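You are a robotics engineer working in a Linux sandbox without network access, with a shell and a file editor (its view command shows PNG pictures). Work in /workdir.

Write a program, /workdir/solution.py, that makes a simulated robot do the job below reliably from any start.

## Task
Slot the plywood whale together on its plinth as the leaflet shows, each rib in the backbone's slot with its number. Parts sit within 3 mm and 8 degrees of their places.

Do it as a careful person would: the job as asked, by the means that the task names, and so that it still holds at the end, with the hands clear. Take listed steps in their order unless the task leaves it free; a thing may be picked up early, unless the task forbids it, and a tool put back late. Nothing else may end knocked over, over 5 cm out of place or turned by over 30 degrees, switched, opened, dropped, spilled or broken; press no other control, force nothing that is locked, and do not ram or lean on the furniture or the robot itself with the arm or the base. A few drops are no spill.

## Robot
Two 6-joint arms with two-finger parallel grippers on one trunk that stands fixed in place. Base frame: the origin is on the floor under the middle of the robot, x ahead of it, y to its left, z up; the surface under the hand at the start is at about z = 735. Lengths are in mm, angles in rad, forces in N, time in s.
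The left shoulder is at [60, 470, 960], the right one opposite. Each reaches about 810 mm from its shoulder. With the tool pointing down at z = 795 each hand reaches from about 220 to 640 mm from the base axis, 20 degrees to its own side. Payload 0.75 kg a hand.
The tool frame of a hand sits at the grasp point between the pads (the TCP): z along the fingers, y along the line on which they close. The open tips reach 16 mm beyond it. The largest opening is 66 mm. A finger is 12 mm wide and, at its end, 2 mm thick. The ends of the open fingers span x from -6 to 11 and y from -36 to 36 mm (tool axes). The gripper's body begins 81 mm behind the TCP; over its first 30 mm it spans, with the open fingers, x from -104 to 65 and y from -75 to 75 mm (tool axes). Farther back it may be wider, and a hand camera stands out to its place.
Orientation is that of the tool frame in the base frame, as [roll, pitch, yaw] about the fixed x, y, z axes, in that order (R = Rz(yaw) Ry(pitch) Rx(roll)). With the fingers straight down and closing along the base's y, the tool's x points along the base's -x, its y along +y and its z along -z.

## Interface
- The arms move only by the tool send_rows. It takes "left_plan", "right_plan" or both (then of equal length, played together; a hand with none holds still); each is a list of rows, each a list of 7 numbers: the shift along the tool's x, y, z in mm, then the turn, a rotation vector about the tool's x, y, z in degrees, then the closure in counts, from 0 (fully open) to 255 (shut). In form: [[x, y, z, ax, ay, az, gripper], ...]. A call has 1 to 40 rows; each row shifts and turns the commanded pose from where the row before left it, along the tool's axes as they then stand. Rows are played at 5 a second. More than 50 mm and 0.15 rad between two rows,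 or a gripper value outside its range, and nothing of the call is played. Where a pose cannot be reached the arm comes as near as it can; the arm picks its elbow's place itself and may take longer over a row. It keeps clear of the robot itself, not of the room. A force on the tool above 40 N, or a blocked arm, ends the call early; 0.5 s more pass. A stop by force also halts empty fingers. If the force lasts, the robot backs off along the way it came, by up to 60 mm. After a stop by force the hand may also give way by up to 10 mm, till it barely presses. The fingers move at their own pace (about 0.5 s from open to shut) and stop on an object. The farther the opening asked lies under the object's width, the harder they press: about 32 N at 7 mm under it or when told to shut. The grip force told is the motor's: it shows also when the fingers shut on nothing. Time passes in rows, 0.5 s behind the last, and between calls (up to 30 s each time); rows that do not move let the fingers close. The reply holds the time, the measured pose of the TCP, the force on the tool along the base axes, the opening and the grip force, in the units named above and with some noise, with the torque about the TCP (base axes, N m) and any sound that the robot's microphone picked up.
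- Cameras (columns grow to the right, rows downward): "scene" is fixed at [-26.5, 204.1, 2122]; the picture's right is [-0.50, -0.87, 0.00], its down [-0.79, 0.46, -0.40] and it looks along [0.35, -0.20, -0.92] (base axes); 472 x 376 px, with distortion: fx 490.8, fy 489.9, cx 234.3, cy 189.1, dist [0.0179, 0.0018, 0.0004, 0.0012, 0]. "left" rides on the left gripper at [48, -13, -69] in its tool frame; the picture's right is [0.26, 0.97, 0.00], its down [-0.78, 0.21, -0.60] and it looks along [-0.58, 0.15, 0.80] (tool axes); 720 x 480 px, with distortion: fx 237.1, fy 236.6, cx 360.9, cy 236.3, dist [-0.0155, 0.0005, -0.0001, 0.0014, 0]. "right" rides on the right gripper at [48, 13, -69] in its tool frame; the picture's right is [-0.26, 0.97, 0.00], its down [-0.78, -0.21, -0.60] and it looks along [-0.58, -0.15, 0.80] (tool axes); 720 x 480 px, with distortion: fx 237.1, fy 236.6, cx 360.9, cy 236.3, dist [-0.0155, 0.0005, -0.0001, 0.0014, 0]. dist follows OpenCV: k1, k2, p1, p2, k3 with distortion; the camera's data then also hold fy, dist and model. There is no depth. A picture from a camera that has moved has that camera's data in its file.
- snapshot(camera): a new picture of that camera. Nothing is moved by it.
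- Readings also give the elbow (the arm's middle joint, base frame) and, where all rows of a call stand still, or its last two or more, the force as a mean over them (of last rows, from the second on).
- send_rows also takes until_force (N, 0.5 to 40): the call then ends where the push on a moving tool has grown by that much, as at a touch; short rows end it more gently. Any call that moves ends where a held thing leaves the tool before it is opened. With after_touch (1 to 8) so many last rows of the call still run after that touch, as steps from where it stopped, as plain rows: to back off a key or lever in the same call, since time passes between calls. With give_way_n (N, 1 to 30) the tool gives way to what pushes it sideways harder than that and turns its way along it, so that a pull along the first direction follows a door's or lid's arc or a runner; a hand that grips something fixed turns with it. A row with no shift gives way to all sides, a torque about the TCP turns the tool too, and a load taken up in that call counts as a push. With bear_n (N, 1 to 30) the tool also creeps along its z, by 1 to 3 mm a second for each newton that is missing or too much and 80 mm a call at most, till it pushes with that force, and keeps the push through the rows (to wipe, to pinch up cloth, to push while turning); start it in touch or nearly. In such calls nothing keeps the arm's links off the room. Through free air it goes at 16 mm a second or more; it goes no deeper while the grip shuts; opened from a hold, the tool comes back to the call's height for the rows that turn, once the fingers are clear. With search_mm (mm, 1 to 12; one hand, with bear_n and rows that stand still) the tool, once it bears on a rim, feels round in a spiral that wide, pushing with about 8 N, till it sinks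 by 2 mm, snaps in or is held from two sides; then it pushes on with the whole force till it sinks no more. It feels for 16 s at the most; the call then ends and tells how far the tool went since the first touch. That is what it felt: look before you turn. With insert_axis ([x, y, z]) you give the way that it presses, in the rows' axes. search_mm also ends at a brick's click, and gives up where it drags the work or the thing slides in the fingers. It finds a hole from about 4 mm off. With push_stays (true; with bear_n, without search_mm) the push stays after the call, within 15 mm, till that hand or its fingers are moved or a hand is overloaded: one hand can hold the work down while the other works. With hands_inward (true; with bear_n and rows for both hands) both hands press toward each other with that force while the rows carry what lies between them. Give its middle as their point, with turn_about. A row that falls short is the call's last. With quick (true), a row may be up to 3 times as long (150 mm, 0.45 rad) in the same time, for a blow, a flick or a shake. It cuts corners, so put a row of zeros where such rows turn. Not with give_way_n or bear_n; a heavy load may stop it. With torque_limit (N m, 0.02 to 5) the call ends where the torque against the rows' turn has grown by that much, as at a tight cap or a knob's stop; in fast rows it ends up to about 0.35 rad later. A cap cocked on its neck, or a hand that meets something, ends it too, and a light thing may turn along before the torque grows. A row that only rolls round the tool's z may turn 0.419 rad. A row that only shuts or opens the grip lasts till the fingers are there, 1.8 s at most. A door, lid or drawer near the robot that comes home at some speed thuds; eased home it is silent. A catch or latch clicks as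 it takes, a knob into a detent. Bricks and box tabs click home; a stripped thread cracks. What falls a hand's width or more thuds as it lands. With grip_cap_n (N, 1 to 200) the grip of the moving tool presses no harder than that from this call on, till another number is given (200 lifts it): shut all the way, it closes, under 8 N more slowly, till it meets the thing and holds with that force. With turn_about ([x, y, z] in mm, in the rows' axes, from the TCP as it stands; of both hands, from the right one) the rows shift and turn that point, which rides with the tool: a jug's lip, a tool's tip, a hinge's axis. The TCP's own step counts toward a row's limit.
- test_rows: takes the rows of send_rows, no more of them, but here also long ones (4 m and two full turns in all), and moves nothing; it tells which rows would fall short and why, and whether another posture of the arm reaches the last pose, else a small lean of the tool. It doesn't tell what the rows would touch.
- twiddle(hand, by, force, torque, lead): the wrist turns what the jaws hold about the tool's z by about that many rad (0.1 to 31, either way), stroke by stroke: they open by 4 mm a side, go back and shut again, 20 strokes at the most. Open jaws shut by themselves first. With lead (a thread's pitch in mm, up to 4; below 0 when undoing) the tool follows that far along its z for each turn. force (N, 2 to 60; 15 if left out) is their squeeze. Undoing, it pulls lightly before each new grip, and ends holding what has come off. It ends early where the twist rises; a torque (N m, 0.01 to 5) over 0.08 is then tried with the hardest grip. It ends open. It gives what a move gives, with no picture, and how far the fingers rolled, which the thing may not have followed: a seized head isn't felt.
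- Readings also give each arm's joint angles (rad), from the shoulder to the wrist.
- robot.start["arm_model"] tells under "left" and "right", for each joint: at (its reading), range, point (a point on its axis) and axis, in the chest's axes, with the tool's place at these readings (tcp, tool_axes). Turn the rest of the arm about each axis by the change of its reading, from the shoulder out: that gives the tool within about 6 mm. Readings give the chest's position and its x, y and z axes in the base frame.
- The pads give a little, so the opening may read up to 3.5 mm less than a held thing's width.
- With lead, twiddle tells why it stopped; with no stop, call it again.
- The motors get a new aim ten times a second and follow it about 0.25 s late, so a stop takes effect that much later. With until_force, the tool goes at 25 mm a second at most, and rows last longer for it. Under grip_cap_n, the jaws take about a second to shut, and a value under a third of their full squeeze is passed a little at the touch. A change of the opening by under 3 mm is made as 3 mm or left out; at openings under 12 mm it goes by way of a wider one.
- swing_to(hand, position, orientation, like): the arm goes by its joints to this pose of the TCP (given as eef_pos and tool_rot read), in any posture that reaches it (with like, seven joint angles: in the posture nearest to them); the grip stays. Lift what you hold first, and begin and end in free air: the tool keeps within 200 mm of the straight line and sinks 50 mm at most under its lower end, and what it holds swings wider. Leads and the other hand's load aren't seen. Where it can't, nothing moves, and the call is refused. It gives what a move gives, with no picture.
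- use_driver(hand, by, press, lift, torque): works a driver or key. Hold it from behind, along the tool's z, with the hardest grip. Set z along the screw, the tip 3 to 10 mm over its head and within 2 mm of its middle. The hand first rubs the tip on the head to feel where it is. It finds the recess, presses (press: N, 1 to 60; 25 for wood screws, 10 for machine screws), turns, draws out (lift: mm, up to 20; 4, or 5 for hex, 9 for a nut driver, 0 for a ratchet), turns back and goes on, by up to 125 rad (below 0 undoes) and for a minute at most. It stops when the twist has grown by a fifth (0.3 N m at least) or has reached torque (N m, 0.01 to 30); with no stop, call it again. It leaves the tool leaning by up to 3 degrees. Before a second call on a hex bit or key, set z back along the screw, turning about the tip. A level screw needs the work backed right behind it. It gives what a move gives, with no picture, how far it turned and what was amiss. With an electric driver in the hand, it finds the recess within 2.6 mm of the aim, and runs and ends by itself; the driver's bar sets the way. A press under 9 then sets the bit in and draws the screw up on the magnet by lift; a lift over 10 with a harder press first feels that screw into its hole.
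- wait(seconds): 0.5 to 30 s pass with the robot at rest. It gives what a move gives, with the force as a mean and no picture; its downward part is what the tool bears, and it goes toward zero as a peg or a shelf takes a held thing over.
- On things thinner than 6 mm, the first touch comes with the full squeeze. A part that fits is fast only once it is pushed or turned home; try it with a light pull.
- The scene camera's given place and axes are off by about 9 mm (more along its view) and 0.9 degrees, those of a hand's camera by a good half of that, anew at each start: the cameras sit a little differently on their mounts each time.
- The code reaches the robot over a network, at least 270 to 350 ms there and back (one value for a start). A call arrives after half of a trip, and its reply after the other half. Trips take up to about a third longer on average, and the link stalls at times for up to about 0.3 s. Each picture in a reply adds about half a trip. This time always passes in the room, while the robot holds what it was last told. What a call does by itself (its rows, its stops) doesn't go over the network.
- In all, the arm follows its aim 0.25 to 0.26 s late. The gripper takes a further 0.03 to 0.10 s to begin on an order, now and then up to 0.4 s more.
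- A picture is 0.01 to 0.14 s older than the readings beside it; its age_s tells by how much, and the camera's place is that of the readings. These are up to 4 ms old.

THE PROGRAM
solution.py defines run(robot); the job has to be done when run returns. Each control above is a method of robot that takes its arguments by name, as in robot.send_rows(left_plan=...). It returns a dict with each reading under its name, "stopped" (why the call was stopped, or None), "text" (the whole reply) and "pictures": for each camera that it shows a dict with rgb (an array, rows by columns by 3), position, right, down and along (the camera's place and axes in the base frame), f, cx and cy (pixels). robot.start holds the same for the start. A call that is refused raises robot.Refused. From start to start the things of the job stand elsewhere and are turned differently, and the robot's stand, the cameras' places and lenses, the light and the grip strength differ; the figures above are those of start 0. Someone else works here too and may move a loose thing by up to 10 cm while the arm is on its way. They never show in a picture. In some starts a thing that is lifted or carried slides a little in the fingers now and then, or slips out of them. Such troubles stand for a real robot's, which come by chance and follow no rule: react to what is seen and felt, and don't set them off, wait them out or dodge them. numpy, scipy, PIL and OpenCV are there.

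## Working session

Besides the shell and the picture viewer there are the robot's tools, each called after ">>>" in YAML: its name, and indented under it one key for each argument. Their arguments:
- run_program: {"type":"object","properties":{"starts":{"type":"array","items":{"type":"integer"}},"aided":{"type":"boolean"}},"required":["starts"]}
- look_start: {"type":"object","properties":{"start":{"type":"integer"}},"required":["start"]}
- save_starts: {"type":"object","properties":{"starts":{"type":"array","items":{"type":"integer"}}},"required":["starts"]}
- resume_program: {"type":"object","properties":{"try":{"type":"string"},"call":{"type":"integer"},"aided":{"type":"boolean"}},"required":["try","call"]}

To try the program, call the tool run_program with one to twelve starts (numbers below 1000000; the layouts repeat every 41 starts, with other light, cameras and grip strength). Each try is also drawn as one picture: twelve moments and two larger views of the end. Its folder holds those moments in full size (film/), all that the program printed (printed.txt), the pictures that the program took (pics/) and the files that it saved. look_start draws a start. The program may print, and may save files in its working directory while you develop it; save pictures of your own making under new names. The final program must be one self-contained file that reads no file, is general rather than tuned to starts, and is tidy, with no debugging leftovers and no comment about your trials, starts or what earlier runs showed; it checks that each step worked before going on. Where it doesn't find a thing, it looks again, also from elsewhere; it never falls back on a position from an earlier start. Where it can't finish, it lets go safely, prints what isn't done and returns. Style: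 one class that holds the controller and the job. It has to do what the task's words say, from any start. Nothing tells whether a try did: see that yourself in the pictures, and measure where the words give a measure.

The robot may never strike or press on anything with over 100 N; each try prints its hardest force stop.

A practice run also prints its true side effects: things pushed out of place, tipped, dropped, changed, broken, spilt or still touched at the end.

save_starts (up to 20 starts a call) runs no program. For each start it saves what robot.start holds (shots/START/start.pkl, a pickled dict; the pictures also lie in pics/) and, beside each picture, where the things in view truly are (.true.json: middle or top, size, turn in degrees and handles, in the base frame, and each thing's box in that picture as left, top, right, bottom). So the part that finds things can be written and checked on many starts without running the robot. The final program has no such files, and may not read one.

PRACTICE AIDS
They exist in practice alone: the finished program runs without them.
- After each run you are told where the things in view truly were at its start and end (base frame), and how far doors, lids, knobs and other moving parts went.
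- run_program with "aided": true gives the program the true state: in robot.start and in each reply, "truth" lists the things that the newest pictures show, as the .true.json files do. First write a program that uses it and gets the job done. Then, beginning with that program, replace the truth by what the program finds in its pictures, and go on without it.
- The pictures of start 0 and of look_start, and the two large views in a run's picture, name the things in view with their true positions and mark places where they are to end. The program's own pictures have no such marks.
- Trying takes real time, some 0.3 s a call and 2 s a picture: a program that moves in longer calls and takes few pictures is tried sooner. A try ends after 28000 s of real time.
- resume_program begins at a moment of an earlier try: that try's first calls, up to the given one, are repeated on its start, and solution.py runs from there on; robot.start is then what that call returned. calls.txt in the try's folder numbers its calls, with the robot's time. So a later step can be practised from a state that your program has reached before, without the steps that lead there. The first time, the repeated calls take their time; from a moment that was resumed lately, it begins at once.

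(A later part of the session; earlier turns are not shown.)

```bash
cd /workdir; cat src/f_job.py | head -330
```

```text
    # ------------------------------------------------------------ finding the kit

    @staticmethod
    def play_of(name):
        """How loosely a part sits in a slot."""
        if name == "fluke":
            return spread((1, 0.3, 1), (0.5, 2, 0.5))
        if name == "backbone":
            return spread((1, 0.2, 0.3), (0.7, 0.15, 0.15))
        return spread((0.3, 0.15, 0.2), (0.7, 0.4, 0.25))

    def carriers(self, name):
        """A thing and all that it stands on, down to the table or a hand."""
        parent = self.nodes[name].parent
        return [name] + (self.carriers(parent) if parent in SHAPES else [])

    def held_by(self, hand):
        return [name for name in self.family(hand) if name in SHAPES]

    def allow_for(self, name, size):
        """Allows that a thing has slid in the fingers, in its slot or over the table by about `size` mm."""
        node = self.nodes[name]
        if node.parent in HANDS:
            wobble = min(size, 1) if self.arms[node.parent].grasp.width < 7 else size
            sigma = spread((size, 0.05 * wobble, size), (0.2 * wobble, 2 * size, 0.2 * wobble))
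            self.loosen(name, sigma, inv(node.place) @ PAD)
        elif name in STATIONS:
            self.loosen(name, spread((1, 1, 0), (0, 0, 0.4)) * size)
        elif node.parent is None:
            self.loosen(name, spread(0.5, 1) * size, move(*SHAPES[name].points.mean(0)))
        else:
            self.loosen(name, self.play_of(name) * size / 3)
            if node.parent == SEATS[name][0]:
                self.loosen(name, spread((0, 0, 0.5), (0, 0.4, 0)) * size)

    def look(self, hand, *names):
        """Corrects the estimate by a picture from a hand, and checks that these things are where it has them.

        Where one of them, or what it stands on, or the hand's load is not met as expected, a wider fit is tried.
        Gives the edge samples of the fit.
        """
        keys = list(dict.fromkeys(key for name in (*names, *self.held_by(hand)) for key in self.carriers(name)))
        wanted = list(dict.fromkeys(member for key in keys for member in self.family(key)))
        for name in wanted:
            if self.nodes[name].parent:
                self.loosen(name, spread(0.05, 0.05))

        def share(samples, key):
            own = samples.telling & (samples.names == key)
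            return share_met(samples.hit[own]) if own.sum() > 20 else family_share(samples, key)

        def family_share(samples, key):
            return share_met(samples.hit[samples.telling & np.isin(samples.names, self.family(key))])

        view, before = self.picture(hand), self.remember()
        best = self.register(view, wanted)
        for size in (3, 10):
            doubtful = [key for key in keys if share(best, key) < 0.6]
            if not doubtful:
                break
            kept = self.remember()
            self.recall(before)
            for key in doubtful:
                self.allow_for(key, size)
            again = self.register(view, wanted)
            if sum(max(share(again, key), 0.45) - max(share(best, key), 0.45) for key in keys) > 0.15:
                best = again
            else:
                self.recall(kept)
        say('   shares', *[f'{key.replace(" ", "")}:{share(best, key):.2f}/{(best.names == key).sum()}' for key in keys if share(best, key) < 0.7])
        for key in reversed(keys):
            if max(share(best, key), family_share(best, key)) < 0.28 and key not in self.held_by(hand):
                self.recall(before)
                self.missing.add(key)
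                raise Trouble(f"the {key} is not where it was")
        return best

    def park(self, hand):
        tool = facing((300, SIDE[hand] * 560, 1000), 0)
        if apart(self.where(hand), tool) > 50:
            self.travel(hand, tool)

    def view_from(self, hand, *aim):
        tool = self.viewing_pose(hand, *aim)
        if tool is None:
            raise Trouble(f"the {hand} hand cannot look that far")
        self.park(OTHER[hand])
        self.travel(hand, tool, None if self.held_by(hand) else 66)

    def match(self, view, name):
        """Fits a thing on the table to a view, about its estimate or by its likeness; gives the share met and the fit.

        The backbone on its rest looks much the same one slot farther on, so that is tried as well.
        """
        _, span, angle = STATIONS[name]
        before, fits = self.remember(), []
        places = self.where(name), self.search(view, name, span, np.arange(-angle, angle + 1, 5))[1]
        for place, along in product(places, (0, -24, 24) if name == "rest" else (0,)):
            if apart(self.where(name), place @ move(along)) > 10:
                self.allow_for(name, 15)
            self.observe(name, view.eye, place @ move(along), spread(6, 2.5))
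            fits.append((share_met(self.register(view, self.family(name)).hit), self.remember()))
            self.recall(before)
        say('locate', name, np.round([fit[0] for fit in fits], 2), deg(inv(places[0]) @ places[1]))
        return best_of(fits)

    def match_either_way(self, view, name):
        """Like `match`, but the thing may also stand turned half round."""
        _, span, angle = STATIONS[name]
        before, straight = self.remember(), self.match(view, name)
        self.attach(name, None, self.where(name) @ turn("z", 180), spread((*span, 0), (0, 0, angle)))
        turned = self.match(view, name)
        self.recall(before)
        return best_of([straight, turned])

    def locate(self, name, match, hand=None):
        """Looks down on and around where a thing is expected, till it shows well in the middle of a view."""
        around = iter(((0, 70), (0, -70), (90, 0), (-90, 0), (0, 0)))
        aside = (0, 0)
        for distance, yaw, pitch in ((280, 0, 0), (240, -10, 5), (290, -15, 20), (200, -35, 15), (240, 0, 0)):
            aim = self.where(name) @ move(*aside)
            middle = apply(aim, SHAPES[name].points.mean(0))
            eye = hand or HANDS[int(middle[1] < 0)]
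            self.view_from(eye, middle, distance, yaw, pitch, 60)
            share, memory = match(self.picture(eye), name)
            aside = (0, 0) if share > 0.6 else next(around)
            if share > 0.6:
                self.recall(memory)
            if share > 0.75 and np.linalg.norm((self.where(name) - aim)[:3, 3]) < 40:
                self.missing.discard(name)
                return
        self.missing.add(name)
        raise Trouble(f"the {name} is not to be found")

    def expect(self, *names):
        """Puts things where the search for them begins, their parts in them and the leaflet behind the rest."""
        for name in names:
            guess, span, angle = STATIONS[name]
            place = self.frontal("plinth") @ move(*guess) if guess else move(460, 20, TABLE_TOP) @ turn("z", -90)
            self.attach(name, None, place, spread((*span, 0), (0, 0, angle)))
            for part, (store, spot, _) in STORES.items():
                if store == name:
                    self.attach(part, name, spot, self.play_of(part))
        self.attach("leaflet", None, self.frontal("rest") @ move(0, 28), np.zeros(6))

    def survey(self):
        """Finds the plinth, the racks and the rest of the kit, and by them how the scene camera sits."""
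        for hand in HANDS:
            self.calibrate_fingers(hand)
            self.park(hand)
        view = self.picture("scene")
        self.expect(*STATIONS)
        self.locate("plinth", self.match_either_way)
        self.expect(*[name for name in STATIONS if name != "plinth"])
        self.locate("rest", self.match_either_way)
        self.expect()
        for hand in HANDS:
            self.locate("plinth", self.match_either_way, hand)
            for distance, yaw, pitch in ((170, -30, 20), (130, -60, 15), (130, -90, 30), (130, 0, 30)):
                self.view_from(hand, apply(self.frontal("plinth"), (-SIDE[hand] * 70, 0, 20)), distance, yaw, pitch)
                self.look(hand, "plinth")
            self.locate(hand + " rack", self.match_either_way)
        self.locate("block", self.match_either_way)
        for name in STATIONS:
            score, place = self.search(view, name, 45, [0])
            say('found', name, round(score, 2), deg(inv(self.where(name)) @ place))
            if score > 0.55:
                self.observe(name, view.eye, place, spread(4, 2))

    def survey_again(self):
        """Looks from above whether anything on the table has been moved, and finds it anew if so."""
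        for hand in HANDS:
            self.park(hand)
        view = self.picture("scene")
        names = [name for name in STATIONS if name == "plinth" or len(self.family(name)) > 1]
        for name in names:
            score, place = self.search(view, name, 130, np.arange(-45, 46, 5))
            say('found again', name, round(score, 2), deg(inv(self.where(name)) @ place))
            if score > 0.5 and apart(self.where(name), place) > 15:
                self.attach(name, None, place, spread((100, 100, 0), (0, 0, 20)))
                self.observe(name, view.eye, place, spread(4, 2))
                self.missing.add(name)
            else:
                self.allow_for(name, 3)
        for name in names:
            if name in self.missing:
                self.locate(name, self.match)

    def guesses(self, view, name, spot):
        """Where a part may be, as (trust, parent, place, spread): as estimated, in its store or its seat,
        askew there, or fallen near a spot, on the table or on something flat."""
        node, centre = self.nodes[name], SHAPES[name].points.mean(0)
        others = [(shape, place) for other, shape, place in self.bodies(view, []) if other != name]
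        others.append((SHAPES["leaflet"], self.where("leaflet")))
        guesses = [(1, *STORES[name][:2], spread(1.5, 2)), (1, *SEATS[name][:2], spread((1, 1, 3), 2)),
                   (0.7, node.parent, node.place, spread(2, 3))]
        for (parent, place, _), along in product((STORES[name], SEATS[name]), (-22, 0, 22)):
            guesses.append((0.6, None, self.where(parent) @ place @ move(along, 0, 6), spread((7, 1, 4), (3, 7, 1))))
        for height in (0, 18):
            place = lying_place(view, self.where(view.eye), others, name, move(*spot, TABLE_TOP + height))
            if height == 0 or self.over_slab(apply(place, centre)):
                guesses += [(0.9, None, place, spread((3, 1, 3), (1.5, 3, 1.5))), (0.5, None, place, spread(6, 12))]
            guesses.append((0.5, None, move(z=height) @ self.where(name), spread(8, 8)))
        return guesses

    def over_slab(self, point):
        return any(gap(SHAPES[name], apply(inv(self.where(name)), point[None])) < 10
                   for name in STATIONS if name in CONVEX)

    def recognise(self, view, name, spot):
        """Takes the guess that fits a view best, if any does well; the things that are in place fix the view first."""
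        things = [thing for station in STATIONS for thing in self.family(station)]
        self.register(view, [thing for thing in things if thing not in self.missing])
        before = self.remember()
        best = (0, before)
        for trust, parent, place, sigma in self.guesses(view, name, spot):
            self.attach(name, parent, place, sigma, move(*SHAPES[name].points.mean(0)))
            hits = self.register(view, [name]).hit
            say('  guess', parent, hits.sum(), len(hits), deg(self.where(name)))
            best = best_of([best, (trust * (hits.sum() - 0.6 * len(hits) - 5), self.remember())])
            self.recall(before)
        self.recall(best[1])
        return best[0] > 0

    def glimpse(self, name, spot, yaw):
        """Looks down on a spot of the table, if a hand can; tells whether a part shows there."""
        hand, aim = HANDS[int(spot[1] < 0)], ((*spot, TABLE_TOP + 60), 150, yaw, 10, 30)
        if self.viewing_pose(hand, *aim) is None:
            return False
        self.view_from(hand, *aim)
        return self.recognise(self.picture(hand), name, spot)

    def find_part(self, name):
        """Looks for a part where it was last, at its store and its seat, and then all over the table.

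        It counts as found when it shows again from another side.
        """
        last, store = self.where(name)[:2, 3], (self.where(STORES[name][0]) @ STORES[name][1])[:2, 3]
        views = [(last, 0), (last, -60), (store, 0), (self.seat(name)[:2, 3], -30)]
        views += [(spot, 0) for spot in sorted(TABLE_SPOTS, key=lambda spot: np.linalg.norm(spot - last))[:16]]
        for spot, yaw in views:
            if self.glimpse(name, spot, yaw):
                spot = self.where(name)[:2, 3]
                if any(self.glimpse(name, spot, other) for other in (-45, 15, -80) if abs(other - yaw) > 20):
                    self.missing.discard(name)
                    return
        raise Trouble(f"the {name} is not to be found")

    # ------------------------------------------------------------ handling a part

    def holds(self, hand):
        arm = self.arms[hand]
        return arm.grasp is not None and -max(3, arm.grasp.width / 6) < arm.opening - arm.grasp.width < 3

    def roomy_opening(self, hand, name, grasp, tool):
        """An opening that leaves the fingers about as far from a part as from its neighbours."""
        obstacles = self.obstacles(hand, [name])
        extras = [extra for extra in (18, 14, 11, 8) if extra <= grasp.slack
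                  and self.clearance(hand_solids(grasp.width + extra), tool, obstacles) > extra / 3]
        return grasp.width + max(extras, default=min(grasp.slack, 7))

    def grip(self, hand, name, grasp, way):
        """Comes in along `way`, looking, and shuts the fingers on a part; checks that they have it."""
        def goal(back):
            return move(*(-back * way)) @ self.where(name) @ grasp.tool @ PAD

        arm = self.arms[hand]
        arm.way_out = -way
        for back, stride in ((30, 15), (14, 7), (5, 4), (0, 3)):
            self.look(hand, name)
            self.advance(hand, PAD, goal(back), way, stride, back > 10)
            if (goal(back) - self.where(hand) @ PAD)[:3, 3] @ way > 2.2 + back / 4:
                raise Trouble(f"the fingers do not get to the {name}")
        self.trim(hand, PAD, goal(0), way, 1.2)
        say('   grip miss', deg(inv(goal(0)) @ self.where(hand) @ PAD))
        arm.grasp = grasp
        self.play(hand, [], 0, still=3)
        if not self.holds(hand):
            raise Trouble(f"the fingers have missed the {name}")
        place = PAD @ twist(untwist(inv(self.where(hand) @ PAD) @ goal(0)) * (1, 0, 1, 0, 1, 0)) @ inv(grasp.tool @ PAD)
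        sigma = spread((1, 0.25, 1), (0.6, 2, 0.5)) if grasp.width < 7 else spread((1, 0.7, 1), (2.5, 2, 2))
        self.attach(name, hand, place, sigma, inv(place) @ PAD)

    def let_go(self, hand, name):
        """Opens the fingers and draws the hand out."""
        arm = self.arms[hand]
        grasp, arm.grasp = arm.grasp, None
        if grasp.axial:
            arm.way_out = -self.where(hand)[:3, 2]
        self.relax(hand)
        self.play(hand, [], self.roomy_opening(hand, name, grasp, self.where(hand)), still=3)
        self.back_off(hand, 26)

    def reach_for(self, hand, name, grasp):
        tool = self.where(name) @ grasp.tool
        way = tool[:3, 2] if grasp.axial else -UP
        start = raised(self.arms[hand], move(*(-85 * way)) @ tool, 0)
        self.park(OTHER[hand])
        self.travel(hand, start, self.roomy_opening(hand, name, grasp, tool))
        self.grip(hand, name, grasp, way)
        self.arms[hand].way_out = UP

    def pick(self, hand, name, grasp):
        below = self.carriers(name)[1:]
        self.reach_for(hand, name, grasp)
        for thing in below:
            self.allow_for(thing, 0.5)
        self.back_off(hand, 8 + (SEATS[name][2][0] if "plinth" in below else STORES[name][2]), 50)
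        self.check_load(hand, name, *below)

    def check_load(self, hand, name, *others):
        if not self.holds(hand):
            raise Trouble(f"the {name} has slipped out of the fingers")
        self.look(hand, *others)
        say('   in hand', deg(inv(PAD) @ self.nodes[name].place @ self.arms[hand].grasp.tool @ PAD))

    def hand_over(self, hand, name, grasp, place):
        """Passes a part to this hand from the other, at a place in the air."""
        giver = OTHER[hand]
        self.park(hand)
        self.travel(giver, place @ inv(self.nodes[name].place))
        self.check_load(giver, name)
        tool = self.where(name) @ grasp.tool
        self.travel(hand, tool @ move(z=-60), grasp.width + min(grasp.slack, 12))
        self.grip(hand, name, grasp, tool[:3, 2])
        self.arms[hand].way_out, self.arms[giver].way_out = None, -self.where(giver)[:3, 2]
        self.let_go(giver, name)
        self.park(giver)
        self.allow_for(name, 1)
```

```bash
cd /workdir; cat src/f_job.py | tail -n +331; cat src/e_plan.py
```

```text
        self.check_load(hand, name)

    def look_across(self, hand, name):
        """Sees from the free hand how a part lies in the other's fingers, whose own camera has it edge-on."""
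        other = OTHER[hand]
        tool = self.facing_pose(other, name)
        path = None if tool is None else self.route(other, tool)
        say('   across', round(self.facing_merit), path is not None)
        if path:
            self.check_load(hand, name, SEATS[name][0])
            self.play(other, path, 66, 40, free=True)
            self.allow_for(name, 1.5)
            before = self.nodes[name].place  # dev
            self.look(other, name, SEATS[name][0])
            say('   crossed', deg(inv(PAD) @ self.nodes[name].place @ inv(before) @ PAD))
            self.play(other, path[::-1], None, 40, free=True)

    def steady(self, name, turned):
        """Sets the free hand's fingertips on the whale's back where a part might tip it."""
        hand, support = self.steadying_hand(name), STEADY[name][0]
        tool = None if self.held_by(hand) else self.steadying_pose(name, turned)
        say('   steadying', tool is not None)
        if tool is not None:
            tips = inv(self.where(support)) @ tool @ PAD
            self.travel(hand, raised(self.arms[hand], tool, 60), 0)
            self.arms[hand].way_out = UP
            for height, stride in ((14, 12), (0, 4)):
                self.look(hand, support)
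                self.advance(hand, PAD, move(z=height) @ self.where(support) @ tips, -UP, stride, height > 0)
            say('   steady miss', deg(inv(self.where(support) @ tips) @ self.where(hand) @ PAD))
        return tool is not None

    def touched(self, name):
        """Allows for what a part in the fingers, and the work that it has met, may have given."""
        self.allow_for(name, 0.6)
        self.allow_for("plinth", 0.4)
        if name == "backbone" or SEATS[name][0] == "backbone":
            for member in ("backbone", *LEG_SLOTS):
                if self.nodes[member].parent == "plinth":
                    self.loosen(member, self.play_of(member))
        if SEATS[name][0] == "backbone":
            self.loosen("backbone", spread(0, (0, 1, 0)), move(np.clip(SEATS[name][1][0, 3], *LEG_SLOTS.values())))

    def lower(self, hand, name, turned):
        """Takes a held part through the mouths of its slots toward its seat; tells whether it is well inside."""
        parent, _, gates = SEATS[name]
        for height in (*[gate + 4 for gate in gates], max(gates[-1] - 7, 1), 1):
            for _ in range(2):
                above = self.where(name)[2, 3] - self.seat(name)[2, 3]
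                if above < height + 1.5:
                    break
                free = height > gates[0]
                seat = self.seat(name) if above > gates[-1] - 3 else self.home(name)
                self.advance(hand, self.nodes[name].place, move(z=height) @ seat @ turned, -UP, 6 if free else 3, free)
                if not free:
                    self.touched(name)
                self.check_load(hand, name, parent)
                say('   at', round(height), deg(inv(move(z=height) @ self.seat(name) @ turned) @ self.where(name)),
                    'seat off', (self.seat(name) - self.home(name))[:3, 3])
            if self.where(name)[2, 3] - self.seat(name)[2, 3] > max(height + 3, gates[-1] - 5.5):
                return False
        return True

    def set_in(self, hand, name, turned):
        """Lowers a part into its seat, anew each time that it catches, and lets go."""
        def goal(height):
            return move(z=height) @ self.seat(name) @ turned

        arm, (parent, spot, gates) = self.arms[hand], SEATS[name]
        self.park(OTHER[hand])
        self.travel(hand, raised(arm, goal(gates[0]) @ inv(self.nodes[name].place), 70))
        if name not in ("backbone", "fluke"):
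            self.look_across(hand, name)
        steadied = name in STEADY and self.steady(name, turned)
        for _ in range(2):
            arm.way_out = UP
            self.check_load(hand, name, parent)
            self.advance(hand, self.nodes[name].place, goal(gates[0] + 18), -UP, 14)
            self.check_load(hand, name, parent)
            if self.margin(hand, goal(0) @ inv(self.nodes[name].place)) < -4:
                raise Trouble(f"the {name} has slid too far in the fingers")
            if self.lower(hand, name, turned):
                break
            self.back_off(hand, goal(gates[0] + 8)[2, 3] - self.where(name)[2, 3], 20)
            self.touched(name)
        else:
            raise Trouble(f"the {name} does not go into its seat")
        self.attach(name, parent, spot @ turned, self.play_of(name) * 2)
        self.let_go(hand, name)
        if steadied:
            self.back_off(OTHER[hand], 5, 55)
        self.loosen(name, spread((0, 0, 2), (0, 1.5, 0)))
        self.look(hand, name)
        say('   placed', deg(inv(spot @ turned) @ self.nodes[name].place), 'backbone', deg(inv(self.seat('backbone')) @ self.where('backbone')))

    def put_down(self, hand):
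        """Sets what a hand holds down on the freest place between a rack and the plinth or the backbone's rest."""
        arm, name, solids, obstacles = self.arms[hand], self.held_by(hand)[0], self.load(hand), self.obstacles(hand)
        corners = np.vstack([apply(place, shape.points) for shape, place in solids])
        spots = [between(self.where(side + " rack"), self.where(middle), part)[:2, 3]
                 for side, middle, part in product(HANDS, ("plinth", "rest"), np.arange(0.25, 0.7, 0.05))]
        tools = [facing((*spot, TABLE_TOP + 2), corners[:, 2].max(), yaw) for spot in spots for yaw in (0, -90, 90)]
        tool = max(tools, key=lambda tool: min(self.margin(hand, tool),
                                               self.clearance(solids, move(z=20) @ tool, obstacles)))
        self.travel(hand, raised(arm, tool, 60))
        arm.way_out = UP
        self.advance(hand, PAD, tool @ PAD, -UP, 8, False)
        self.attach(name, None, self.where(name), spread(5, 10))
        self.missing.add(name)
        self.let_go(hand, name)

    def draw_in_plinth(self):
        """Slides the plinth a little toward the robot, by the name plate that stands in it."""
        name = "name plate"
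        place, grasps = self.nodes[name].place, self.grasps[name]
        costs = {hand: self.efforts(hand, name, grasps, self.where(name), 0, 8) for hand in HANDS}
        _, hand, k = min((costs[hand][k] + grasp.cost, hand, k) for hand in HANDS for k, grasp in enumerate(grasps))
        grasps[k].cost += 2
        self.pulls_left -= 1
        self.reach_for(hand, name, grasps[k])
        self.pulls_left = 0
        self.attach(name, "plinth", place, self.play_of(name))
        start, inward = self.where(hand), -self.frontal("plinth")[:3, 1]
        room = (self.where("block") - self.where("plinth"))[:3, 3] @ inward - 102
        for aim in range(5, 65, 5):
            self.steer(hand, PAD, move(*(inward * aim)) @ start @ PAD, inward, False)
            if (self.where(hand) - start)[:3, 3] @ inward > min(room, 30):
                break
        self.nodes["plinth"].place = move(*(self.where(hand) - start)[:2, 3]) @ self.where("plinth")
        self.allow_for("plinth", 5)
        self.let_go(hand, name)
        self.look(hand, name)

    # ------------------------------------------------------------ the job

    def seated(self, name):
        parent, spot, _ = SEATS[name]
        node = self.nodes[name]
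        return name not in self.missing and node.parent == parent and node.place[2, 3] - spot[2, 3] < 2.2

    def bring(self, name):
        """Takes a part from where it is, through one hand or more, into its seat."""
        for hand in HANDS:
            if self.held_by(hand) and name not in self.held_by(hand):
                self.put_down(hand)
        chain, turned = self.plan(name)
        say('=====', name, [(h, deg(g.tool @ PAD), g.width) for h, g, _ in chain])
        for _, grasp, _ in chain:
            grasp.cost += 2
        if self.nodes[name].parent not in HANDS:
            self.pick(chain[0][0], name, chain[0][1])
        for hand, grasp, place in chain[1:]:
            self.hand_over(hand, name, grasp, place)
        self.set_in(chain[-1][0], name, turned)

    def install(self, name):
        """Sees to one step; a plinth that stands far off is drawn in while it bears the first part alone."""
        if name in self.missing:
            self.find_part(name)
        if not self.seated(name):
            self.bring(name)
        alone = self.family("plinth")[1:] == [name] and self.seated(name)
        if alone and self.pulls_left and self.where("plinth")[0, 3] > EASY_REACH:
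            self.draw_in_plinth()

    def inspect(self):
        """Looks the whale over from both sides; a part whose edges are mostly not met counts as missing."""
        looks = []
        for hand in HANDS:
            for x, y, yaw, pitch in ((60, 0, -20, 30), (170, 0, -50, 30), (110, 50, -90, 10)):
                self.view_from(hand, apply(self.frontal("plinth"), (-SIDE[hand] * x, y, 90)), 130, yaw, pitch)
                looks.append(self.look(hand, "backbone"))
            self.park(hand)
        for name in SEATS:
            say('   pooled', name, round(share_met(np.concatenate([samples.hit[samples.names == name] for samples in looks])), 2), sum((s.names == name).sum() for s in looks))
            if share_met(np.concatenate([samples.hit[samples.names == name] for samples in looks])) < 0.35:
                self.missing.add(name)
        for name in SEATS:  # dev
            say('   final', name, min((deg(inv(self.home(name) @ turn("z", t)) @ self.where(name)) for t in (0, 180)), key=lambda d: abs(d[3:]).max()))

    def clear_hands(self):
        """Gets the hands out of their work after a step that failed; each keeps what it still holds."""
        for hand, arm in self.arms.items():
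            if self.held_by(hand) and not self.holds(hand):
                name = self.held_by(hand)[0]
                fall = apply(self.where(name), SHAPES[name].points)[:, 2].min() - TABLE_TOP
                self.attach(name, None, move(z=-fall) @ self.where(name), spread(5, 10))
                self.missing.add(name)
            if arm.grasp is not None and not self.held_by(hand):
                grasp, arm.grasp = arm.grasp, None
                self.play(hand, [], grasp.width + min(grasp.slack, 8), still=3)
            if arm.way_out is not None:
                self.back_off(hand, 30, 50)

    def undone(self):
        return [name for name in SEATS if name not in self.nodes or not self.seated(name)]

    def build(self):
        """Takes the steps in their order; after one that fails it clears the hands, looks anew and goes on."""
        attempts, surveyed, failed = Counter(), False, False
        while True:
            name = next(iter(self.undone()), None)
            attempts[name] += 1
            if attempts[name] > MOST_ATTEMPTS + (name == next(iter(SEATS))):
                return
            try:
                if failed:
                    self.clear_hands()
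                    if surveyed:
                        self.survey_again()
                failed = False
                if not surveyed:
                    self.survey()
                    surveyed = True
                elif name:
                    self.install(name)
                else:
                    self.inspect()
                    if not self.undone():
                        return
            except SETBACKS as trouble:
                print(f"Trying again: {trouble}")
                failed = True
                if surveyed and name and self.nodes[name].parent not in HANDS:
                    self.missing.add(name)

    def finish(self):
        """Leaves the hands empty and clear, and tells what is not done."""
        for hand in HANDS:
            try:
                self.clear_hands()
                if self.held_by(hand):
                    self.put_down(hand)
                self.park(hand)
            except SETBACKS as trouble:
                print(f"The {hand} hand is not clear: {trouble}")
        print(f"Not in place: {', '.join(self.undone())}." if self.undone() else "The whale is built.")


def run(robot):
    builder = WhaleBuilder(robot)
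    try:
        builder.build()
    finally:
        builder.finish()

    # ------------------------------------------------------------ planning

    def seat(self, name):
        parent, place, _ = SEATS[name]
        return self.where(parent) @ place

    def home(self, name):
        """Where a part's seat is when all beneath it sits true."""
        return self.home(SEATS[name][0]) @ SEATS[name][1] if name in SEATS else self.where(name)

    def efforts(self, hand, name, grasps, place, lift, most_slack, care=25):
        """What it costs the hand to work with each grasp when the part is at this place; infinite where it cannot."""
        obstacles, costs = self.obstacles(hand, [name, OTHER[hand]]), np.full(len(grasps), np.inf)
        for k, grasp in enumerate(grasps):
            tool = place @ grasp.tool
            if tool[2, 2] > -0.2 or reach_margin(self.arms[hand], tool) < -30:
                continue
            reach = min(self.margin(hand, move(z=z) @ tool) for z in (0, lift))
            if reach > 0:
                room = self.clearance(hand_solids(grasp.width + min(grasp.slack, most_slack)),
                                      tool @ move(z=-2.5 * grasp.axial), obstacles)
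                if room > 1.5:
                    costs[k] = care / (reach + 3) + 6 / room
        return costs

    def meeting(self, name, grasps):
        """A place in the air where each hand can hold a part by its grasp, or None."""
        left, right = grasps["left"], grasps["right"]
        if left.tool[:3, 2] @ right.tool[:3, 2] > 0.35:
            return None
        for a, b in ((left, right), (right, left)):
            points = apply(inv(a.tool) @ b.tool, hand_points(b.width + min(b.slack, 12)))
            solids = hand_solids(a.width + min(a.slack, 12))
            if any(gap(shape, apply(inv(place), points)) < 6 for shape, place in solids):
                return None
        directions = [right.tool[:3, 2] - left.tool[:3, 2],
                      right.tool[:3, 2] + left.tool[:3, 2] + 1e-3 * left.tool[:3, 0]]
        middle, places = (left.tool[:3, 3] + right.tool[:3, 3]) / 2, []
        for pitch in (0, 25, 50, 75, 100):
            for skew in (0, -25, 25):
                aim = (turn("z", skew) @ turn("y", -pitch))[:3, :3]
                rotation = Rotation.align_vectors([aim[:, 1], -aim[:, 2]], directions, [np.inf, 1])[0].as_matrix()
                place = pose((350 + pitch, 0, 960), rotation) @ move(*-middle)
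                places.append((min(self.margin(hand, place @ grasps[hand].tool @ move(z=z))
                                   for hand in HANDS for z in (0, -60)), place))
        for reach, place in sorted(places, key=lambda entry: -entry[0]):
            if reach > 8 and apply(place, SHAPES[name].points)[:, 2].min() > TABLE_TOP + 120 and all(
                    link_room(self.arms[hand], place @ grasp.tool, apply(inv(grasp.tool), EDGE_POINTS[name])) > 30
                    for hand, grasp in grasps.items()):
                return place
        return None

    def steadying_hand(self, name):
        """The hand on the side away from a part's seat."""
        return HANDS[int(self.seat(name)[1, 3] > apply(self.where(STEADY[name][0]), STEADY[name][1])[1])]

    def steadying_pose(self, name, turned):
        """A pose of the free hand with its fingertips on the whale's back, clear of the other's work; or None."""
        hand, (support, spot) = self.steadying_hand(name), STEADY[name]
        spot, tips = apply(self.where(support), spot), np.vstack([shape.points for shape, _ in jaws(0, "solid")])
        work = self.seat(name) @ turned @ inv(self.nodes[name].place)
        points, convex = self.obstacles(hand, [OTHER[hand]])
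        around = points[np.linalg.norm(points - spot, axis=1) > 25], convex
        busy = np.vstack([apply(move(z=z) @ work, hand_points(30)) for z in (0, 40, 80, 120)]), []
        best = (0, None)
        for yaw, pitch, roll in product((0, 30, 60, 90), (0, 20, 35, 50), (0, 20, 35, 50)):
            tool = facing(spot, 0, -SIDE[hand] * yaw, pitch, -SIDE[hand] * roll)
            heights = apply(tool, tips)[:, 2]
            lowest = apply(tool, np.average(tips, 0, np.exp(heights.min() - heights)))
            tool = move(*(spot - lowest)[:2], spot[2] + 0.5 - heights.min()) @ tool
            merit = min(self.margin(hand, tool) / 2, 40 - 30 * (1 + tool[2, 2]))
            if merit > best[0]:
                merit = min(merit, 3 * self.clearance(hand_solids(0), tool, around) - 6,
                            self.clearance(hand_solids(0), tool, busy) - 10)
                best = best_of([best, (merit, tool)])
        self.steady_merit = best[0]  # dev
        return best[1]

    def viewing_pose(self, hand, target, distance, yaw, pitch, back=0):
        """A pose that points at a target, or past it from `back` mm nearer, turned as the reach demands; or None."""
        changes = sorted(product((0, -20, -40, -60), (0, 10, -10, 20, 30, 45), (0, 50, 100)), key=np.linalg.norm)
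        tools = (facing(target, distance, SIDE[hand] * (yaw + inward), pitch + lean) @ move(back + nearer)
                 for inward, lean, nearer in changes)
        return next((tool for tool in tools if self.margin(hand, tool) > 3), None)

    def facing_pose(self, hand, name):
        """A pose from which this hand's camera has the face of a part that the other holds; or None."""
        target, normal = apply(self.where(name), SHAPES[name].points.mean(0)), self.where(name)[:3, 1]
        obstacles, best = self.obstacles(hand), (0, None)
        for yaw, pitch, distance in product((0, -30, -60, -80), (15, 30, 45, 60), (80, 110, 150, 210)):
            tool = facing(target, distance, SIDE[hand] * yaw, pitch) @ move(30)
            ray = target - (tool @ self.nodes[hand + " camera"].place)[:3, 3]
            merit = min(self.margin(hand, tool), 60 * abs(ray @ normal) / np.linalg.norm(ray) - 20 - distance / 20)
            if merit > best[0]:
                best = best_of([best, (min(merit, 2 * self.clearance(hand_solids(66), tool, obstacles) - 50), tool)])
        self.facing_merit = best[0]  # dev
        return best[1]

    def plan(self, name):
        """The cheapest chain of grasps that brings a part, from hand to hand, to its seat.

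        Gives the chain as (hand, grasp, place of the hand-over), and how the part is turned in its seat.
        """
        grasps, holder, queue = self.grasps[name], self.nodes[name].parent, []
        if holder in HANDS:
            grasps = [Record(**{**vars(self.arms[holder].grasp), "tool": inv(self.nodes[name].place)}), *grasps]
            queue.append((0, 0, ((holder, 0),)))
        else:
            grasps = grasps if holder else grasps + self.flat_grasps[name]
            for hand in HANDS:
                for k, cost in enumerate(self.efforts(hand, name, grasps, self.where(name), 25, 16)):
                    if cost < np.inf:
                        heappush(queue, (0, cost + grasps[k].cost, ((hand, k),)))
        turns = [np.eye(4)] if name in ("backbone", "fluke", "name plate") else [np.eye(4), turn("z", 180)]
        lift = SEATS[name][2][0] + 8
        seating = {hand: np.array([self.efforts(hand, name, grasps, self.seat(name) @ turned, lift, 7, 50)
                                   for turned in turns]) for hand in HANDS}
        if name in STEADY:
            seating[self.steadying_hand(name)] += 2 * HAND_OVER_COST
        best, reached = (np.inf, None), {}
        while queue and queue[0][0] < best[0]:
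            _, cost, chain = heappop(queue)
            hand, k = chain[-1]
            if (hand, k) in reached:
                continue
            place = self.meeting(name, {h: grasps[j] for h, j in chain[-2:]}) if len(chain) > 1 else np.eye(4)
            if place is None:
                continue
            reached[hand, k] = place
            best = min(best, (cost + seating[hand][:, k].min(), chain), key=lambda entry: entry[0])
            for j, onward in enumerate(seating[OTHER[hand]].min(0)):
                total = cost + HAND_OVER_COST + grasps[j].cost
                if len(chain) < 4 and total < best[0]:
                    heappush(queue, (total + min(onward, HAND_OVER_COST), total, (*chain, (OTHER[hand], j))))
        if best[1] is None:
            raise Trouble(f"no hand can bring the {name} to its seat")
        hand, k = best[1][-1]
        self.plan_cost = best[0]  # dev
        return [(h, grasps[j], reached[h, j]) for h, j in best[1]], turns[seating[hand][:, k].argmin()]
```

```bash
cd /workdir; cat src/c_vision.py
```

```text
# ---------------------------------------------------------------- pictures

NEAR = 12.0
GRAZING = 0.25


def make_view(picture):
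    """A picture with its lens; `pose` is the camera's pose as the robot gives it."""
    axes = np.array([picture["right"], picture["down"], picture["along"]], float).T
    rgb = np.asarray(picture["rgb"], "f4")
    return Record(rgb=rgb, size=np.array(rgb.shape[1::-1]),
                  pose=pose(picture["position"], Rotation.from_matrix(axes).as_matrix()),
                  focal=np.array([picture["f"], picture.get("fy", picture["f"])]),
                  centre=np.array([picture["cx"], picture["cy"]]),
                  dist=np.array(picture.get("dist", np.zeros(5)), float))


def project(view, points):
    """Undistorted pixels of points in the camera's frame."""
    return points[..., :2] / np.maximum(points[..., 2:], 1e-3) * view.focal + view.centre


def colours_at(view, pixels):
    """The picture's colours at a 2-D array of undistorted pixels."""
    x, y = np.moveaxis(np.clip((pixels - view.centre) / view.focal, -3, 3), -1, 0)
    k1, k2, p1, p2 = view.dist[:4]
    r2 = x * x + y * y
    radial = 1 + k1 * r2 + k2 * r2 * r2
    u = (x * radial + 2 * p1 * x * y + p2 * (r2 + 2 * x * x)) * view.focal[0] + view.centre[0]
    v = (y * radial + p1 * (r2 + 2 * y * y) + 2 * p2 * x * y) * view.focal[1] + view.centre[1]
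    return cv2.remap(view.rgb, u.astype("f4"), v.astype("f4"), cv2.INTER_LINEAR,
                     borderMode=cv2.BORDER_REPLICATE)


def clip_near(polygon):
    out = []
    for a, b in zip(polygon, np.roll(polygon, -1, 0)):
        if a[2] >= NEAR:
            out.append(a)
        if (a[2] >= NEAR) != (b[2] >= NEAR):
            out.append(a + (b - a) * (NEAR - a[2]) / (b[2] - a[2]))
    return np.array(out)


def render(view, bodies):
    """Which face of which body each pixel shows; bodies are (mesh, pose in the camera's frame)."""
    width, height = view.size
    face_at = np.zeros((height, width), np.int32)
    nearness = np.zeros((height, width), "f4")
    columns, rows = np.arange(width, dtype="f4"), np.arange(height, dtype="f4")[:, None]
    planes, materials, shades, starts = [np.zeros((1, 3))], [[UNKNOWN]], [[1.0]], []
    count = 1
    for shape, place in bodies:
        points = apply(place, shape.points)
        normals = shape.normals @ place[:3, :3].T
        offsets = np.einsum("ij,ij->i", normals, points[shape.first])
        plane = normals / np.minimum(offsets, -1e-6)[:, None]
        plane[:, :2] /= view.focal
        plane[:, 2] -= plane[:, :2] @ view.centre
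        pixels = project(view, points)
        ahead = points[:, 2] >= NEAR
        outside = (pixels.max(0) < 0).any() or (pixels.min(0) > view.size).any()
        for k in np.flatnonzero(offsets < -1e-3) if ahead.any() and not outside else ():
            face = shape.faces[k]
            if not ahead[face].any():
                continue
            outline = pixels[face] if ahead[face].all() else project(view, clip_near(points[face]))
            x0, y0 = np.maximum(outline.min(0), 0).astype(int)
            x1, y1 = np.minimum(outline.max(0) + 2, view.size).astype(int)
            if x1 <= x0 or y1 <= y0:
                continue
            mask = np.zeros((y1 - y0, x1 - x0), np.uint8)
            cv2.fillPoly(mask, [np.round((outline - (x0, y0)) * 16).astype(np.int32)], 1, shift=4)
            a, b, c = plane[k].astype("f4")
            near = np.minimum(a * columns[x0:x1] + b * rows[y0:y1] + c,
                              1 / max(points[face, 2].min(), NEAR) * 1.001)
            front = (mask > 0) & (near > nearness[y0:y1, x0:x1])
            nearness[y0:y1, x0:x1][front] = near[front]
            face_at[y0:y1, x0:x1][front] = count + k
        starts.append(count)
        count += len(plane)
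        planes.append(plane)
        mirrors = (shape.materials == GLOSS) & (-offsets < GRAZING * np.linalg.norm(points.mean(0)))
        materials.append(np.where(mirrors, HIDDEN, shape.materials))
        shades.append(0.45 + 0.55 * np.maximum(normals @ view.pose[2, :3], 0))
    return Record(face_at=face_at, planes=np.vstack(planes), starts=starts,
                  materials=np.concatenate(materials), shades=np.concatenate(shades))


def edge_samples(view, bodies, wanted, spacing):
    """Points on the visible edges of the wanted bodies, with the materials on either side."""
    drawn = render(view, bodies)
    found = []
    for index in wanted:
        shape, place = bodies[index]
        points = apply(place, shape.points)
        a, b = points[shape.edges[:, 0]], points[shape.edges[:, 1]]
        depth = np.maximum(np.minimum(a[:, 2], b[:, 2]), 50)
        counts = np.clip(np.round(np.linalg.norm(b - a, axis=1) * view.focal[0] / depth / spacing), 1, 90)
        counts = counts.astype(int)
        edge = np.repeat(np.arange(len(a)), counts)
        share = (np.arange(len(edge)) - np.repeat(np.cumsum(counts) - counts, counts) + 0.5) / counts[edge]
        along = (b - a)[edge]
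        spot = a[edge] + along * share[:, None]
        pixel = project(view, spot)
        tangent = project(view, spot + 1e-3 * along) - pixel
        length = np.linalg.norm(tangent, axis=1) + 1e-12
        normal = tangent[:, ::-1] * (1, -1) / length[:, None]
        keep = (spot[:, 2] > NEAR) & (pixel > 7).all(1) & (pixel < view.size - 8).all(1) & (length > 2e-3)
        keep &= (length * 1e3 / counts[edge] > 0.4 * spacing) | (np.arange(len(edge)) % 2 == 0)
        edge, spot, pixel, normal = edge[keep], spot[keep], pixel[keep], normal[keep]
        beside = np.round(pixel[:, None] + normal[:, None] * np.array([-2.8, -1.6, 1.6, 2.8])[:, None]).astype(int)
        faces = drawn.face_at[beside[..., 1], beside[..., 0]]
        material = drawn.materials[faces]
        own = shape.edge_faces[edge] + drawn.starts[index]
        keep = (faces[:, 1:3, None] == own[:, None]).any((1, 2))
        near = np.einsum("nkj,nj->nk", drawn.planes[faces[:, 1:3]], np.c_[pixel, np.ones(len(pixel))])
        keep &= (near * spot[:, 2:] < 1.004).all(1)
        keep &= (material[:, 0] == material[:, 1]) & (material[:, 2] == material[:, 3])
        keep &= (material[:, 1] != material[:, 2]) & (material != HIDDEN).all(1)
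        found.append((spot[keep], pixel[keep], normal[keep], material[keep, 1:3],
                      drawn.shades[faces[keep, 1:3]], np.full(keep.sum(), index)))
    spot, pixel, normal, sides, shades, body = [np.concatenate(column) for column in zip(*found)]
    first, second = np.moveaxis(PALETTE[sides] * shades[..., None], 1, 0)
    size = np.linalg.norm(second - first, axis=1) + 1e-6
    sure = np.clip(size / (0.3 * np.linalg.norm(first + second, axis=1)) - 0.3, 0, 1) * (sides != UNKNOWN).all(1)
    return Record(spot=spot, pixel=pixel, normal=normal, sides=sides, shades=shades, body=body,
                  step=(second - first) / size[:, None], sure=sure)


def tint(colour):
    """Hue of a colour, drawn toward grey where it is too dark to tell."""
    logs = np.log(colour + 14.0)
    return np.stack([logs[..., 0] - logs[..., 1], logs[..., 2] - logs[..., 1]], -1)


def likeness(colour, material, light):
    """How well colours fit a material (0 to 1), whatever the shade that it lies in."""
    expected = PALETTE[material]
    ratio = (colour.sum(-1) + 6) / (expected.sum(-1) + 6)
    shade = np.clip(ratio, 0.3 * light, 1.7)
    miss = ((tint(colour) - tint(expected * shade[..., None])) ** 2).sum(-1) / 0.2 ** 2
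    miss = miss + (np.log(ratio / shade) / 0.3) ** 2
    return np.where(material == UNKNOWN, 0.6, np.exp(-0.5 * miss))


def edge_candidates(view, samples, reach, keep=4):
    """The best few colour steps on each sample's normal: their offsets (px) and scores."""
    steps = np.arange(-reach - 3, reach + 4)
    line = samples.pixel[:, None] + samples.normal[:, None] * steps[:, None]
    across = samples.normal[:, None, ::-1] * (1, -1)
    profile = sum(colours_at(view, line + across * k) for k in (-1, 0, 1)) / 3
    before, after = profile[:, :-4], profile[:, 4:]
    slope = profile[:, 3:-1] - profile[:, 1:-3]
    size = np.linalg.norm(slope, axis=-1)
    agree = np.einsum("ntc,nc->nt", slope, samples.step) / (size + 1e-6)
    sure = samples.sure[:, None]
    agree = (1 - sure) * (0.8 + 0.2 * agree) + sure * np.clip(0.35 + 0.9 * agree, 0, 1)
    contrast = size / (7 + 0.08 * np.linalg.norm(before + after, axis=-1) / 2)
    score = contrast ** 2 / (1 + contrast ** 2) * agree
    for side, colour in enumerate((before, after)):
        score *= 0.2 + 0.8 * likeness(colour, samples.sides[:, side, None], samples.shades[:, side, None])
    low, mid, high = size[:, :-2], size[:, 1:-1], size[:, 2:]
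    score = np.where((mid >= low) & (mid > high), score[:, 1:-1], 0)
    offset = steps[3:-3] + 0.5 * (high - low) / np.maximum(2 * mid - low - high, 1e-6)
    best = np.argsort(-score, 1)[:, :keep]
    score = np.take_along_axis(score, best, 1)
    return np.where(score > 0, np.take_along_axis(offset, best, 1), 0), score


def sensitivity(view, samples, frame):
    """How far each sample moves along its normal (px) under a twist of the given frame."""
    gain = samples.normal * view.focal / samples.spot[:, 2:]
    pull = np.c_[gain, -(gain * samples.spot[:, :2]).sum(1) / samples.spot[:, 2]] @ frame[:3, :3]
    return np.c_[pull, np.cross(apply(inv(frame), samples.spot), pull)]


SAMPLE_WEIGHT = 0.25


def settle(jacobian, offset, score, start, widths):
    """Robust least squares on the candidates, with a unit prior on every parameter."""
    now = start.copy()
    for width in widths:
        miss = offset - (jacobian @ (now - start))[:, None]
        weight = score * np.exp(-0.5 * (miss / width) ** 2)
        weight /= weight.sum(1, keepdims=True) + 0.12
        weight *= SAMPLE_WEIGHT / width ** 2
        info = (jacobian.T * weight.sum(1)) @ jacobian + np.eye(len(now))
        now = now + np.linalg.solve(info, jacobian.T @ (weight * miss).sum(1) - now)
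    return now, info


def support(offset, score, shift, width):
    return (score * np.exp(-0.5 * ((offset - shift[:, None]) / width) ** 2)).max(1)


def best_start(jacobian, offset, score, start, reach):
    """Tries many draws from the prior and settles the most promising of them."""
    draws = np.random.default_rng(0).normal(size=(200 * reach, len(start))) - start
    draws[0] = 0
    grid = np.arange(-reach - 1, reach + 2)
    table = (score[:, None] * np.exp(-0.5 * ((offset[:, None] - grid[:, None]) / (1.5 + reach / 16)) ** 2)).max(2)
    table[:, [0, -1]] = 0
    some = np.arange(0, len(score), max(1, len(score) // 300))
    cells = np.clip(np.round(draws @ jacobian[some].T).astype(int) + reach + 1, 0, len(grid) - 1)
    results = []
    for k in [0, *np.argsort(-table[some, cells].sum(1))[:9]]:
        shifted = offset - (jacobian @ draws[k])[:, None]
        now, _ = settle(jacobian, shifted, score, start + draws[k], np.geomspace(3 + reach / 10, 1, 10))
        merit = support(offset, score, jacobian @ (now - start), 1.2).sum() - now @ now
        results.append((merit, now))
    return best_of(results)[1]


def refine(view, bodies, wanted, slopes, state, reach):
    """One round of laying the wanted bodies' edges on the picture's, looking at most `reach` px aside.

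    slopes[k] tells how body k twists with each of the unknowns, which now stand at `state`.
    """
    samples = edge_samples(view, bodies, wanted, 4 if reach < 8 else 6)
    samples.state, samples.info, samples.reach = state, np.eye(len(state)), 3
    samples.hit = samples.telling = np.zeros(0, bool)
    if not len(samples.spot):
        return samples
    jacobian = np.zeros((len(samples.spot), len(state)))
    for k in wanted:
        jacobian[samples.body == k] = sensitivity(view, samples, bodies[k][1])[samples.body == k] @ slopes[k]
    reach = samples.reach = int(min(reach, 5 + 3.5 * np.percentile(np.linalg.norm(jacobian, axis=1), 90)))
    offset, score = edge_candidates(view, samples, reach, 4 + reach // 12)
    if reach >= 8:
        samples.state = best_start(jacobian, offset, score, state, reach)
    else:
        widths = (2.5, 2, 1.5, 1.2, 1, 1, 0.8, 0.8) if reach > 3 else (1.2, 1, 0.8, 0.7, 0.6, 0.6)
        samples.state, samples.info = settle(jacobian, offset, score, state, widths)
    samples.shift = jacobian @ (samples.state - state)
    samples.hit = support(offset, score, samples.shift, 1.0) > 0.12
    samples.telling = samples.hit | ~in_deep_shade(view, samples)
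    return samples


def in_deep_shade(view, samples):
    """Which samples have a light material beside them that shows next to black."""
    aside = samples.shift[:, None] + (-2.5, 2.5)
    colours = colours_at(view, samples.pixel[:, None] + samples.normal[:, None] * aside[..., None])
    return ((colours.sum(2) < 75) & (PALETTE[samples.sides].sum(2) > 200) & (samples.sides != UNKNOWN)).any(1)


def share_met(hits):
    """What share of the edge samples was met; a few alone tell little either way."""
    return (hits.sum() + 4) / (len(hits) + 6)


def flattened(view, plane, half, cell):
    """The picture as it lies on a plane (given in the camera's frame), and where the plane is in it."""
    x, y = np.meshgrid(*[np.arange(-n, n + 1) * cell for n in half])
    points = apply(plane, np.dstack([x, y, 0 * x]))
    pixels = project(view, points)
    return colours_at(view, pixels), (points[..., 2] > NEAR) & (pixels > 0).all(2) & (pixels < view.size - 1).all(2)


def template(eye, bodies, plane, half, cell):
    """How bodies on the table would look from the eye, flattened on a plane (all in the base frame)."""
    along = plane[:3, 3] - eye
    distance = np.linalg.norm(along)
    aim = pose(eye, Rotation.align_vectors([along], [(0, 0, 1)])[0].as_matrix())
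    size = int(2.6 * np.hypot(*half))
    view = Record(size=np.array([size, size]), focal=np.full(2, distance / cell), centre=np.full(2, size / 2),
                  dist=np.zeros(5), pose=aim)
    drawn = render(view, [(shape, inv(aim) @ place) for shape, place in bodies])
    colours = PALETTE[np.where(drawn.materials == UNKNOWN, TABLE, drawn.materials)]
    view.rgb = cv2.GaussianBlur(colours[drawn.face_at].astype("f4"), (0, 0), 0.9)
    return flattened(view, inv(aim) @ plane, half, cell)[0]


def vivid(picture):
    """A picture in which hue counts for more than brightness."""
    roots = np.sqrt(picture)
    return 4 * roots - 3 * roots.mean(2, keepdims=True)


def best_match(view, eye, bodies, middle, span, angles, cell):
    """Slides and turns the bodies over the table about `middle`; gives the best likeness and move."""
    points = np.vstack([apply(inv(middle) @ place, shape.points) for shape, place in bodies])
    half = ((abs(points[:, :2]).max(0) + 12) / cell).astype(int)
    model = vivid(template(eye[:3, 3], bodies, middle, half, cell))
    slide = np.divide(span, cell).astype(int)
    best = (-1.0, np.eye(4))
    for angle in angles:
        plane = middle @ turn("z", angle)
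        picture, inside = flattened(view, inv(eye) @ plane, half + slide, cell)
        picture[~inside] = PALETTE[TABLE]
        scores = cv2.matchTemplate(vivid(picture) + grain(picture.shape), model, cv2.TM_CCOEFF_NORMED)
        _, score, _, at = cv2.minMaxLoc(scores)
        if score > best[0]:
            best = (score, plane @ move(*(np.array(at) - slide) * cell) @ inv(middle))
    return best


def grain(shape):
    """A little noise, so that a blank stretch of table is like nothing."""
    return np.random.default_rng(0).normal(0, 0.35, shape).astype("f4")


def lying_place(view, eye, bodies, name, middle):
    """Where a part most likely lies flat about `middle`, by its well-lit colour where no body has or hides that."""
    material, cell, half = LOOKS[name][0], 2.0, (100, 100) if name != "backbone" else (200, 200)
    plane, drawn = middle @ move(z=6), render(view, [(shape, inv(eye) @ place) for shape, place in bodies])
    taken = cv2.dilate(np.isin(drawn.materials[drawn.face_at], (material, HIDDEN)).astype("f4"), np.ones((5, 5)))
    picture, inside = flattened(view, inv(eye) @ plane, half, cell)
    taken = flattened(Record(**{**vars(view), "rgb": taken}), inv(eye) @ plane, half, cell)[0]
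    like = (likeness(picture, np.full(inside.shape, material), 4.0) * inside * (1 - taken)).astype("f4")
    outline = np.insert(OUTLINES[name], 1, 0, axis=1)
    centre = move(*-(outline.min(0) + outline.max(0)) / 2)
    size = int(np.linalg.norm(apply(centre, outline), axis=1).max() / cell) + 6
    best = (-np.inf, None)
    for angle, face in product(np.arange(0, 360, 500 / size ** 1.2), (90, -90) if name == "backbone" else (-90,)):
        lying, mask = turn("z", angle) @ turn("x", face) @ centre, np.zeros((2 * size + 1, 2 * size + 1), "u1")
        cv2.fillPoly(mask, [np.round(apply(lying, outline)[:, :2] / cell + size).astype(np.int32)], 1)
        ring = cv2.dilate(mask, np.ones((7, 7), "u1")) - mask
        _, score, _, at = cv2.minMaxLoc(cv2.filter2D(like, -1, (mask / mask.sum() - ring / ring.sum()).astype("f4"),
                                                     borderType=cv2.BORDER_CONSTANT))
        if score > best[0]:
            best = (score, middle @ move(*(np.array(at) - half) * cell, 3) @ lying)
    return best[1]
```

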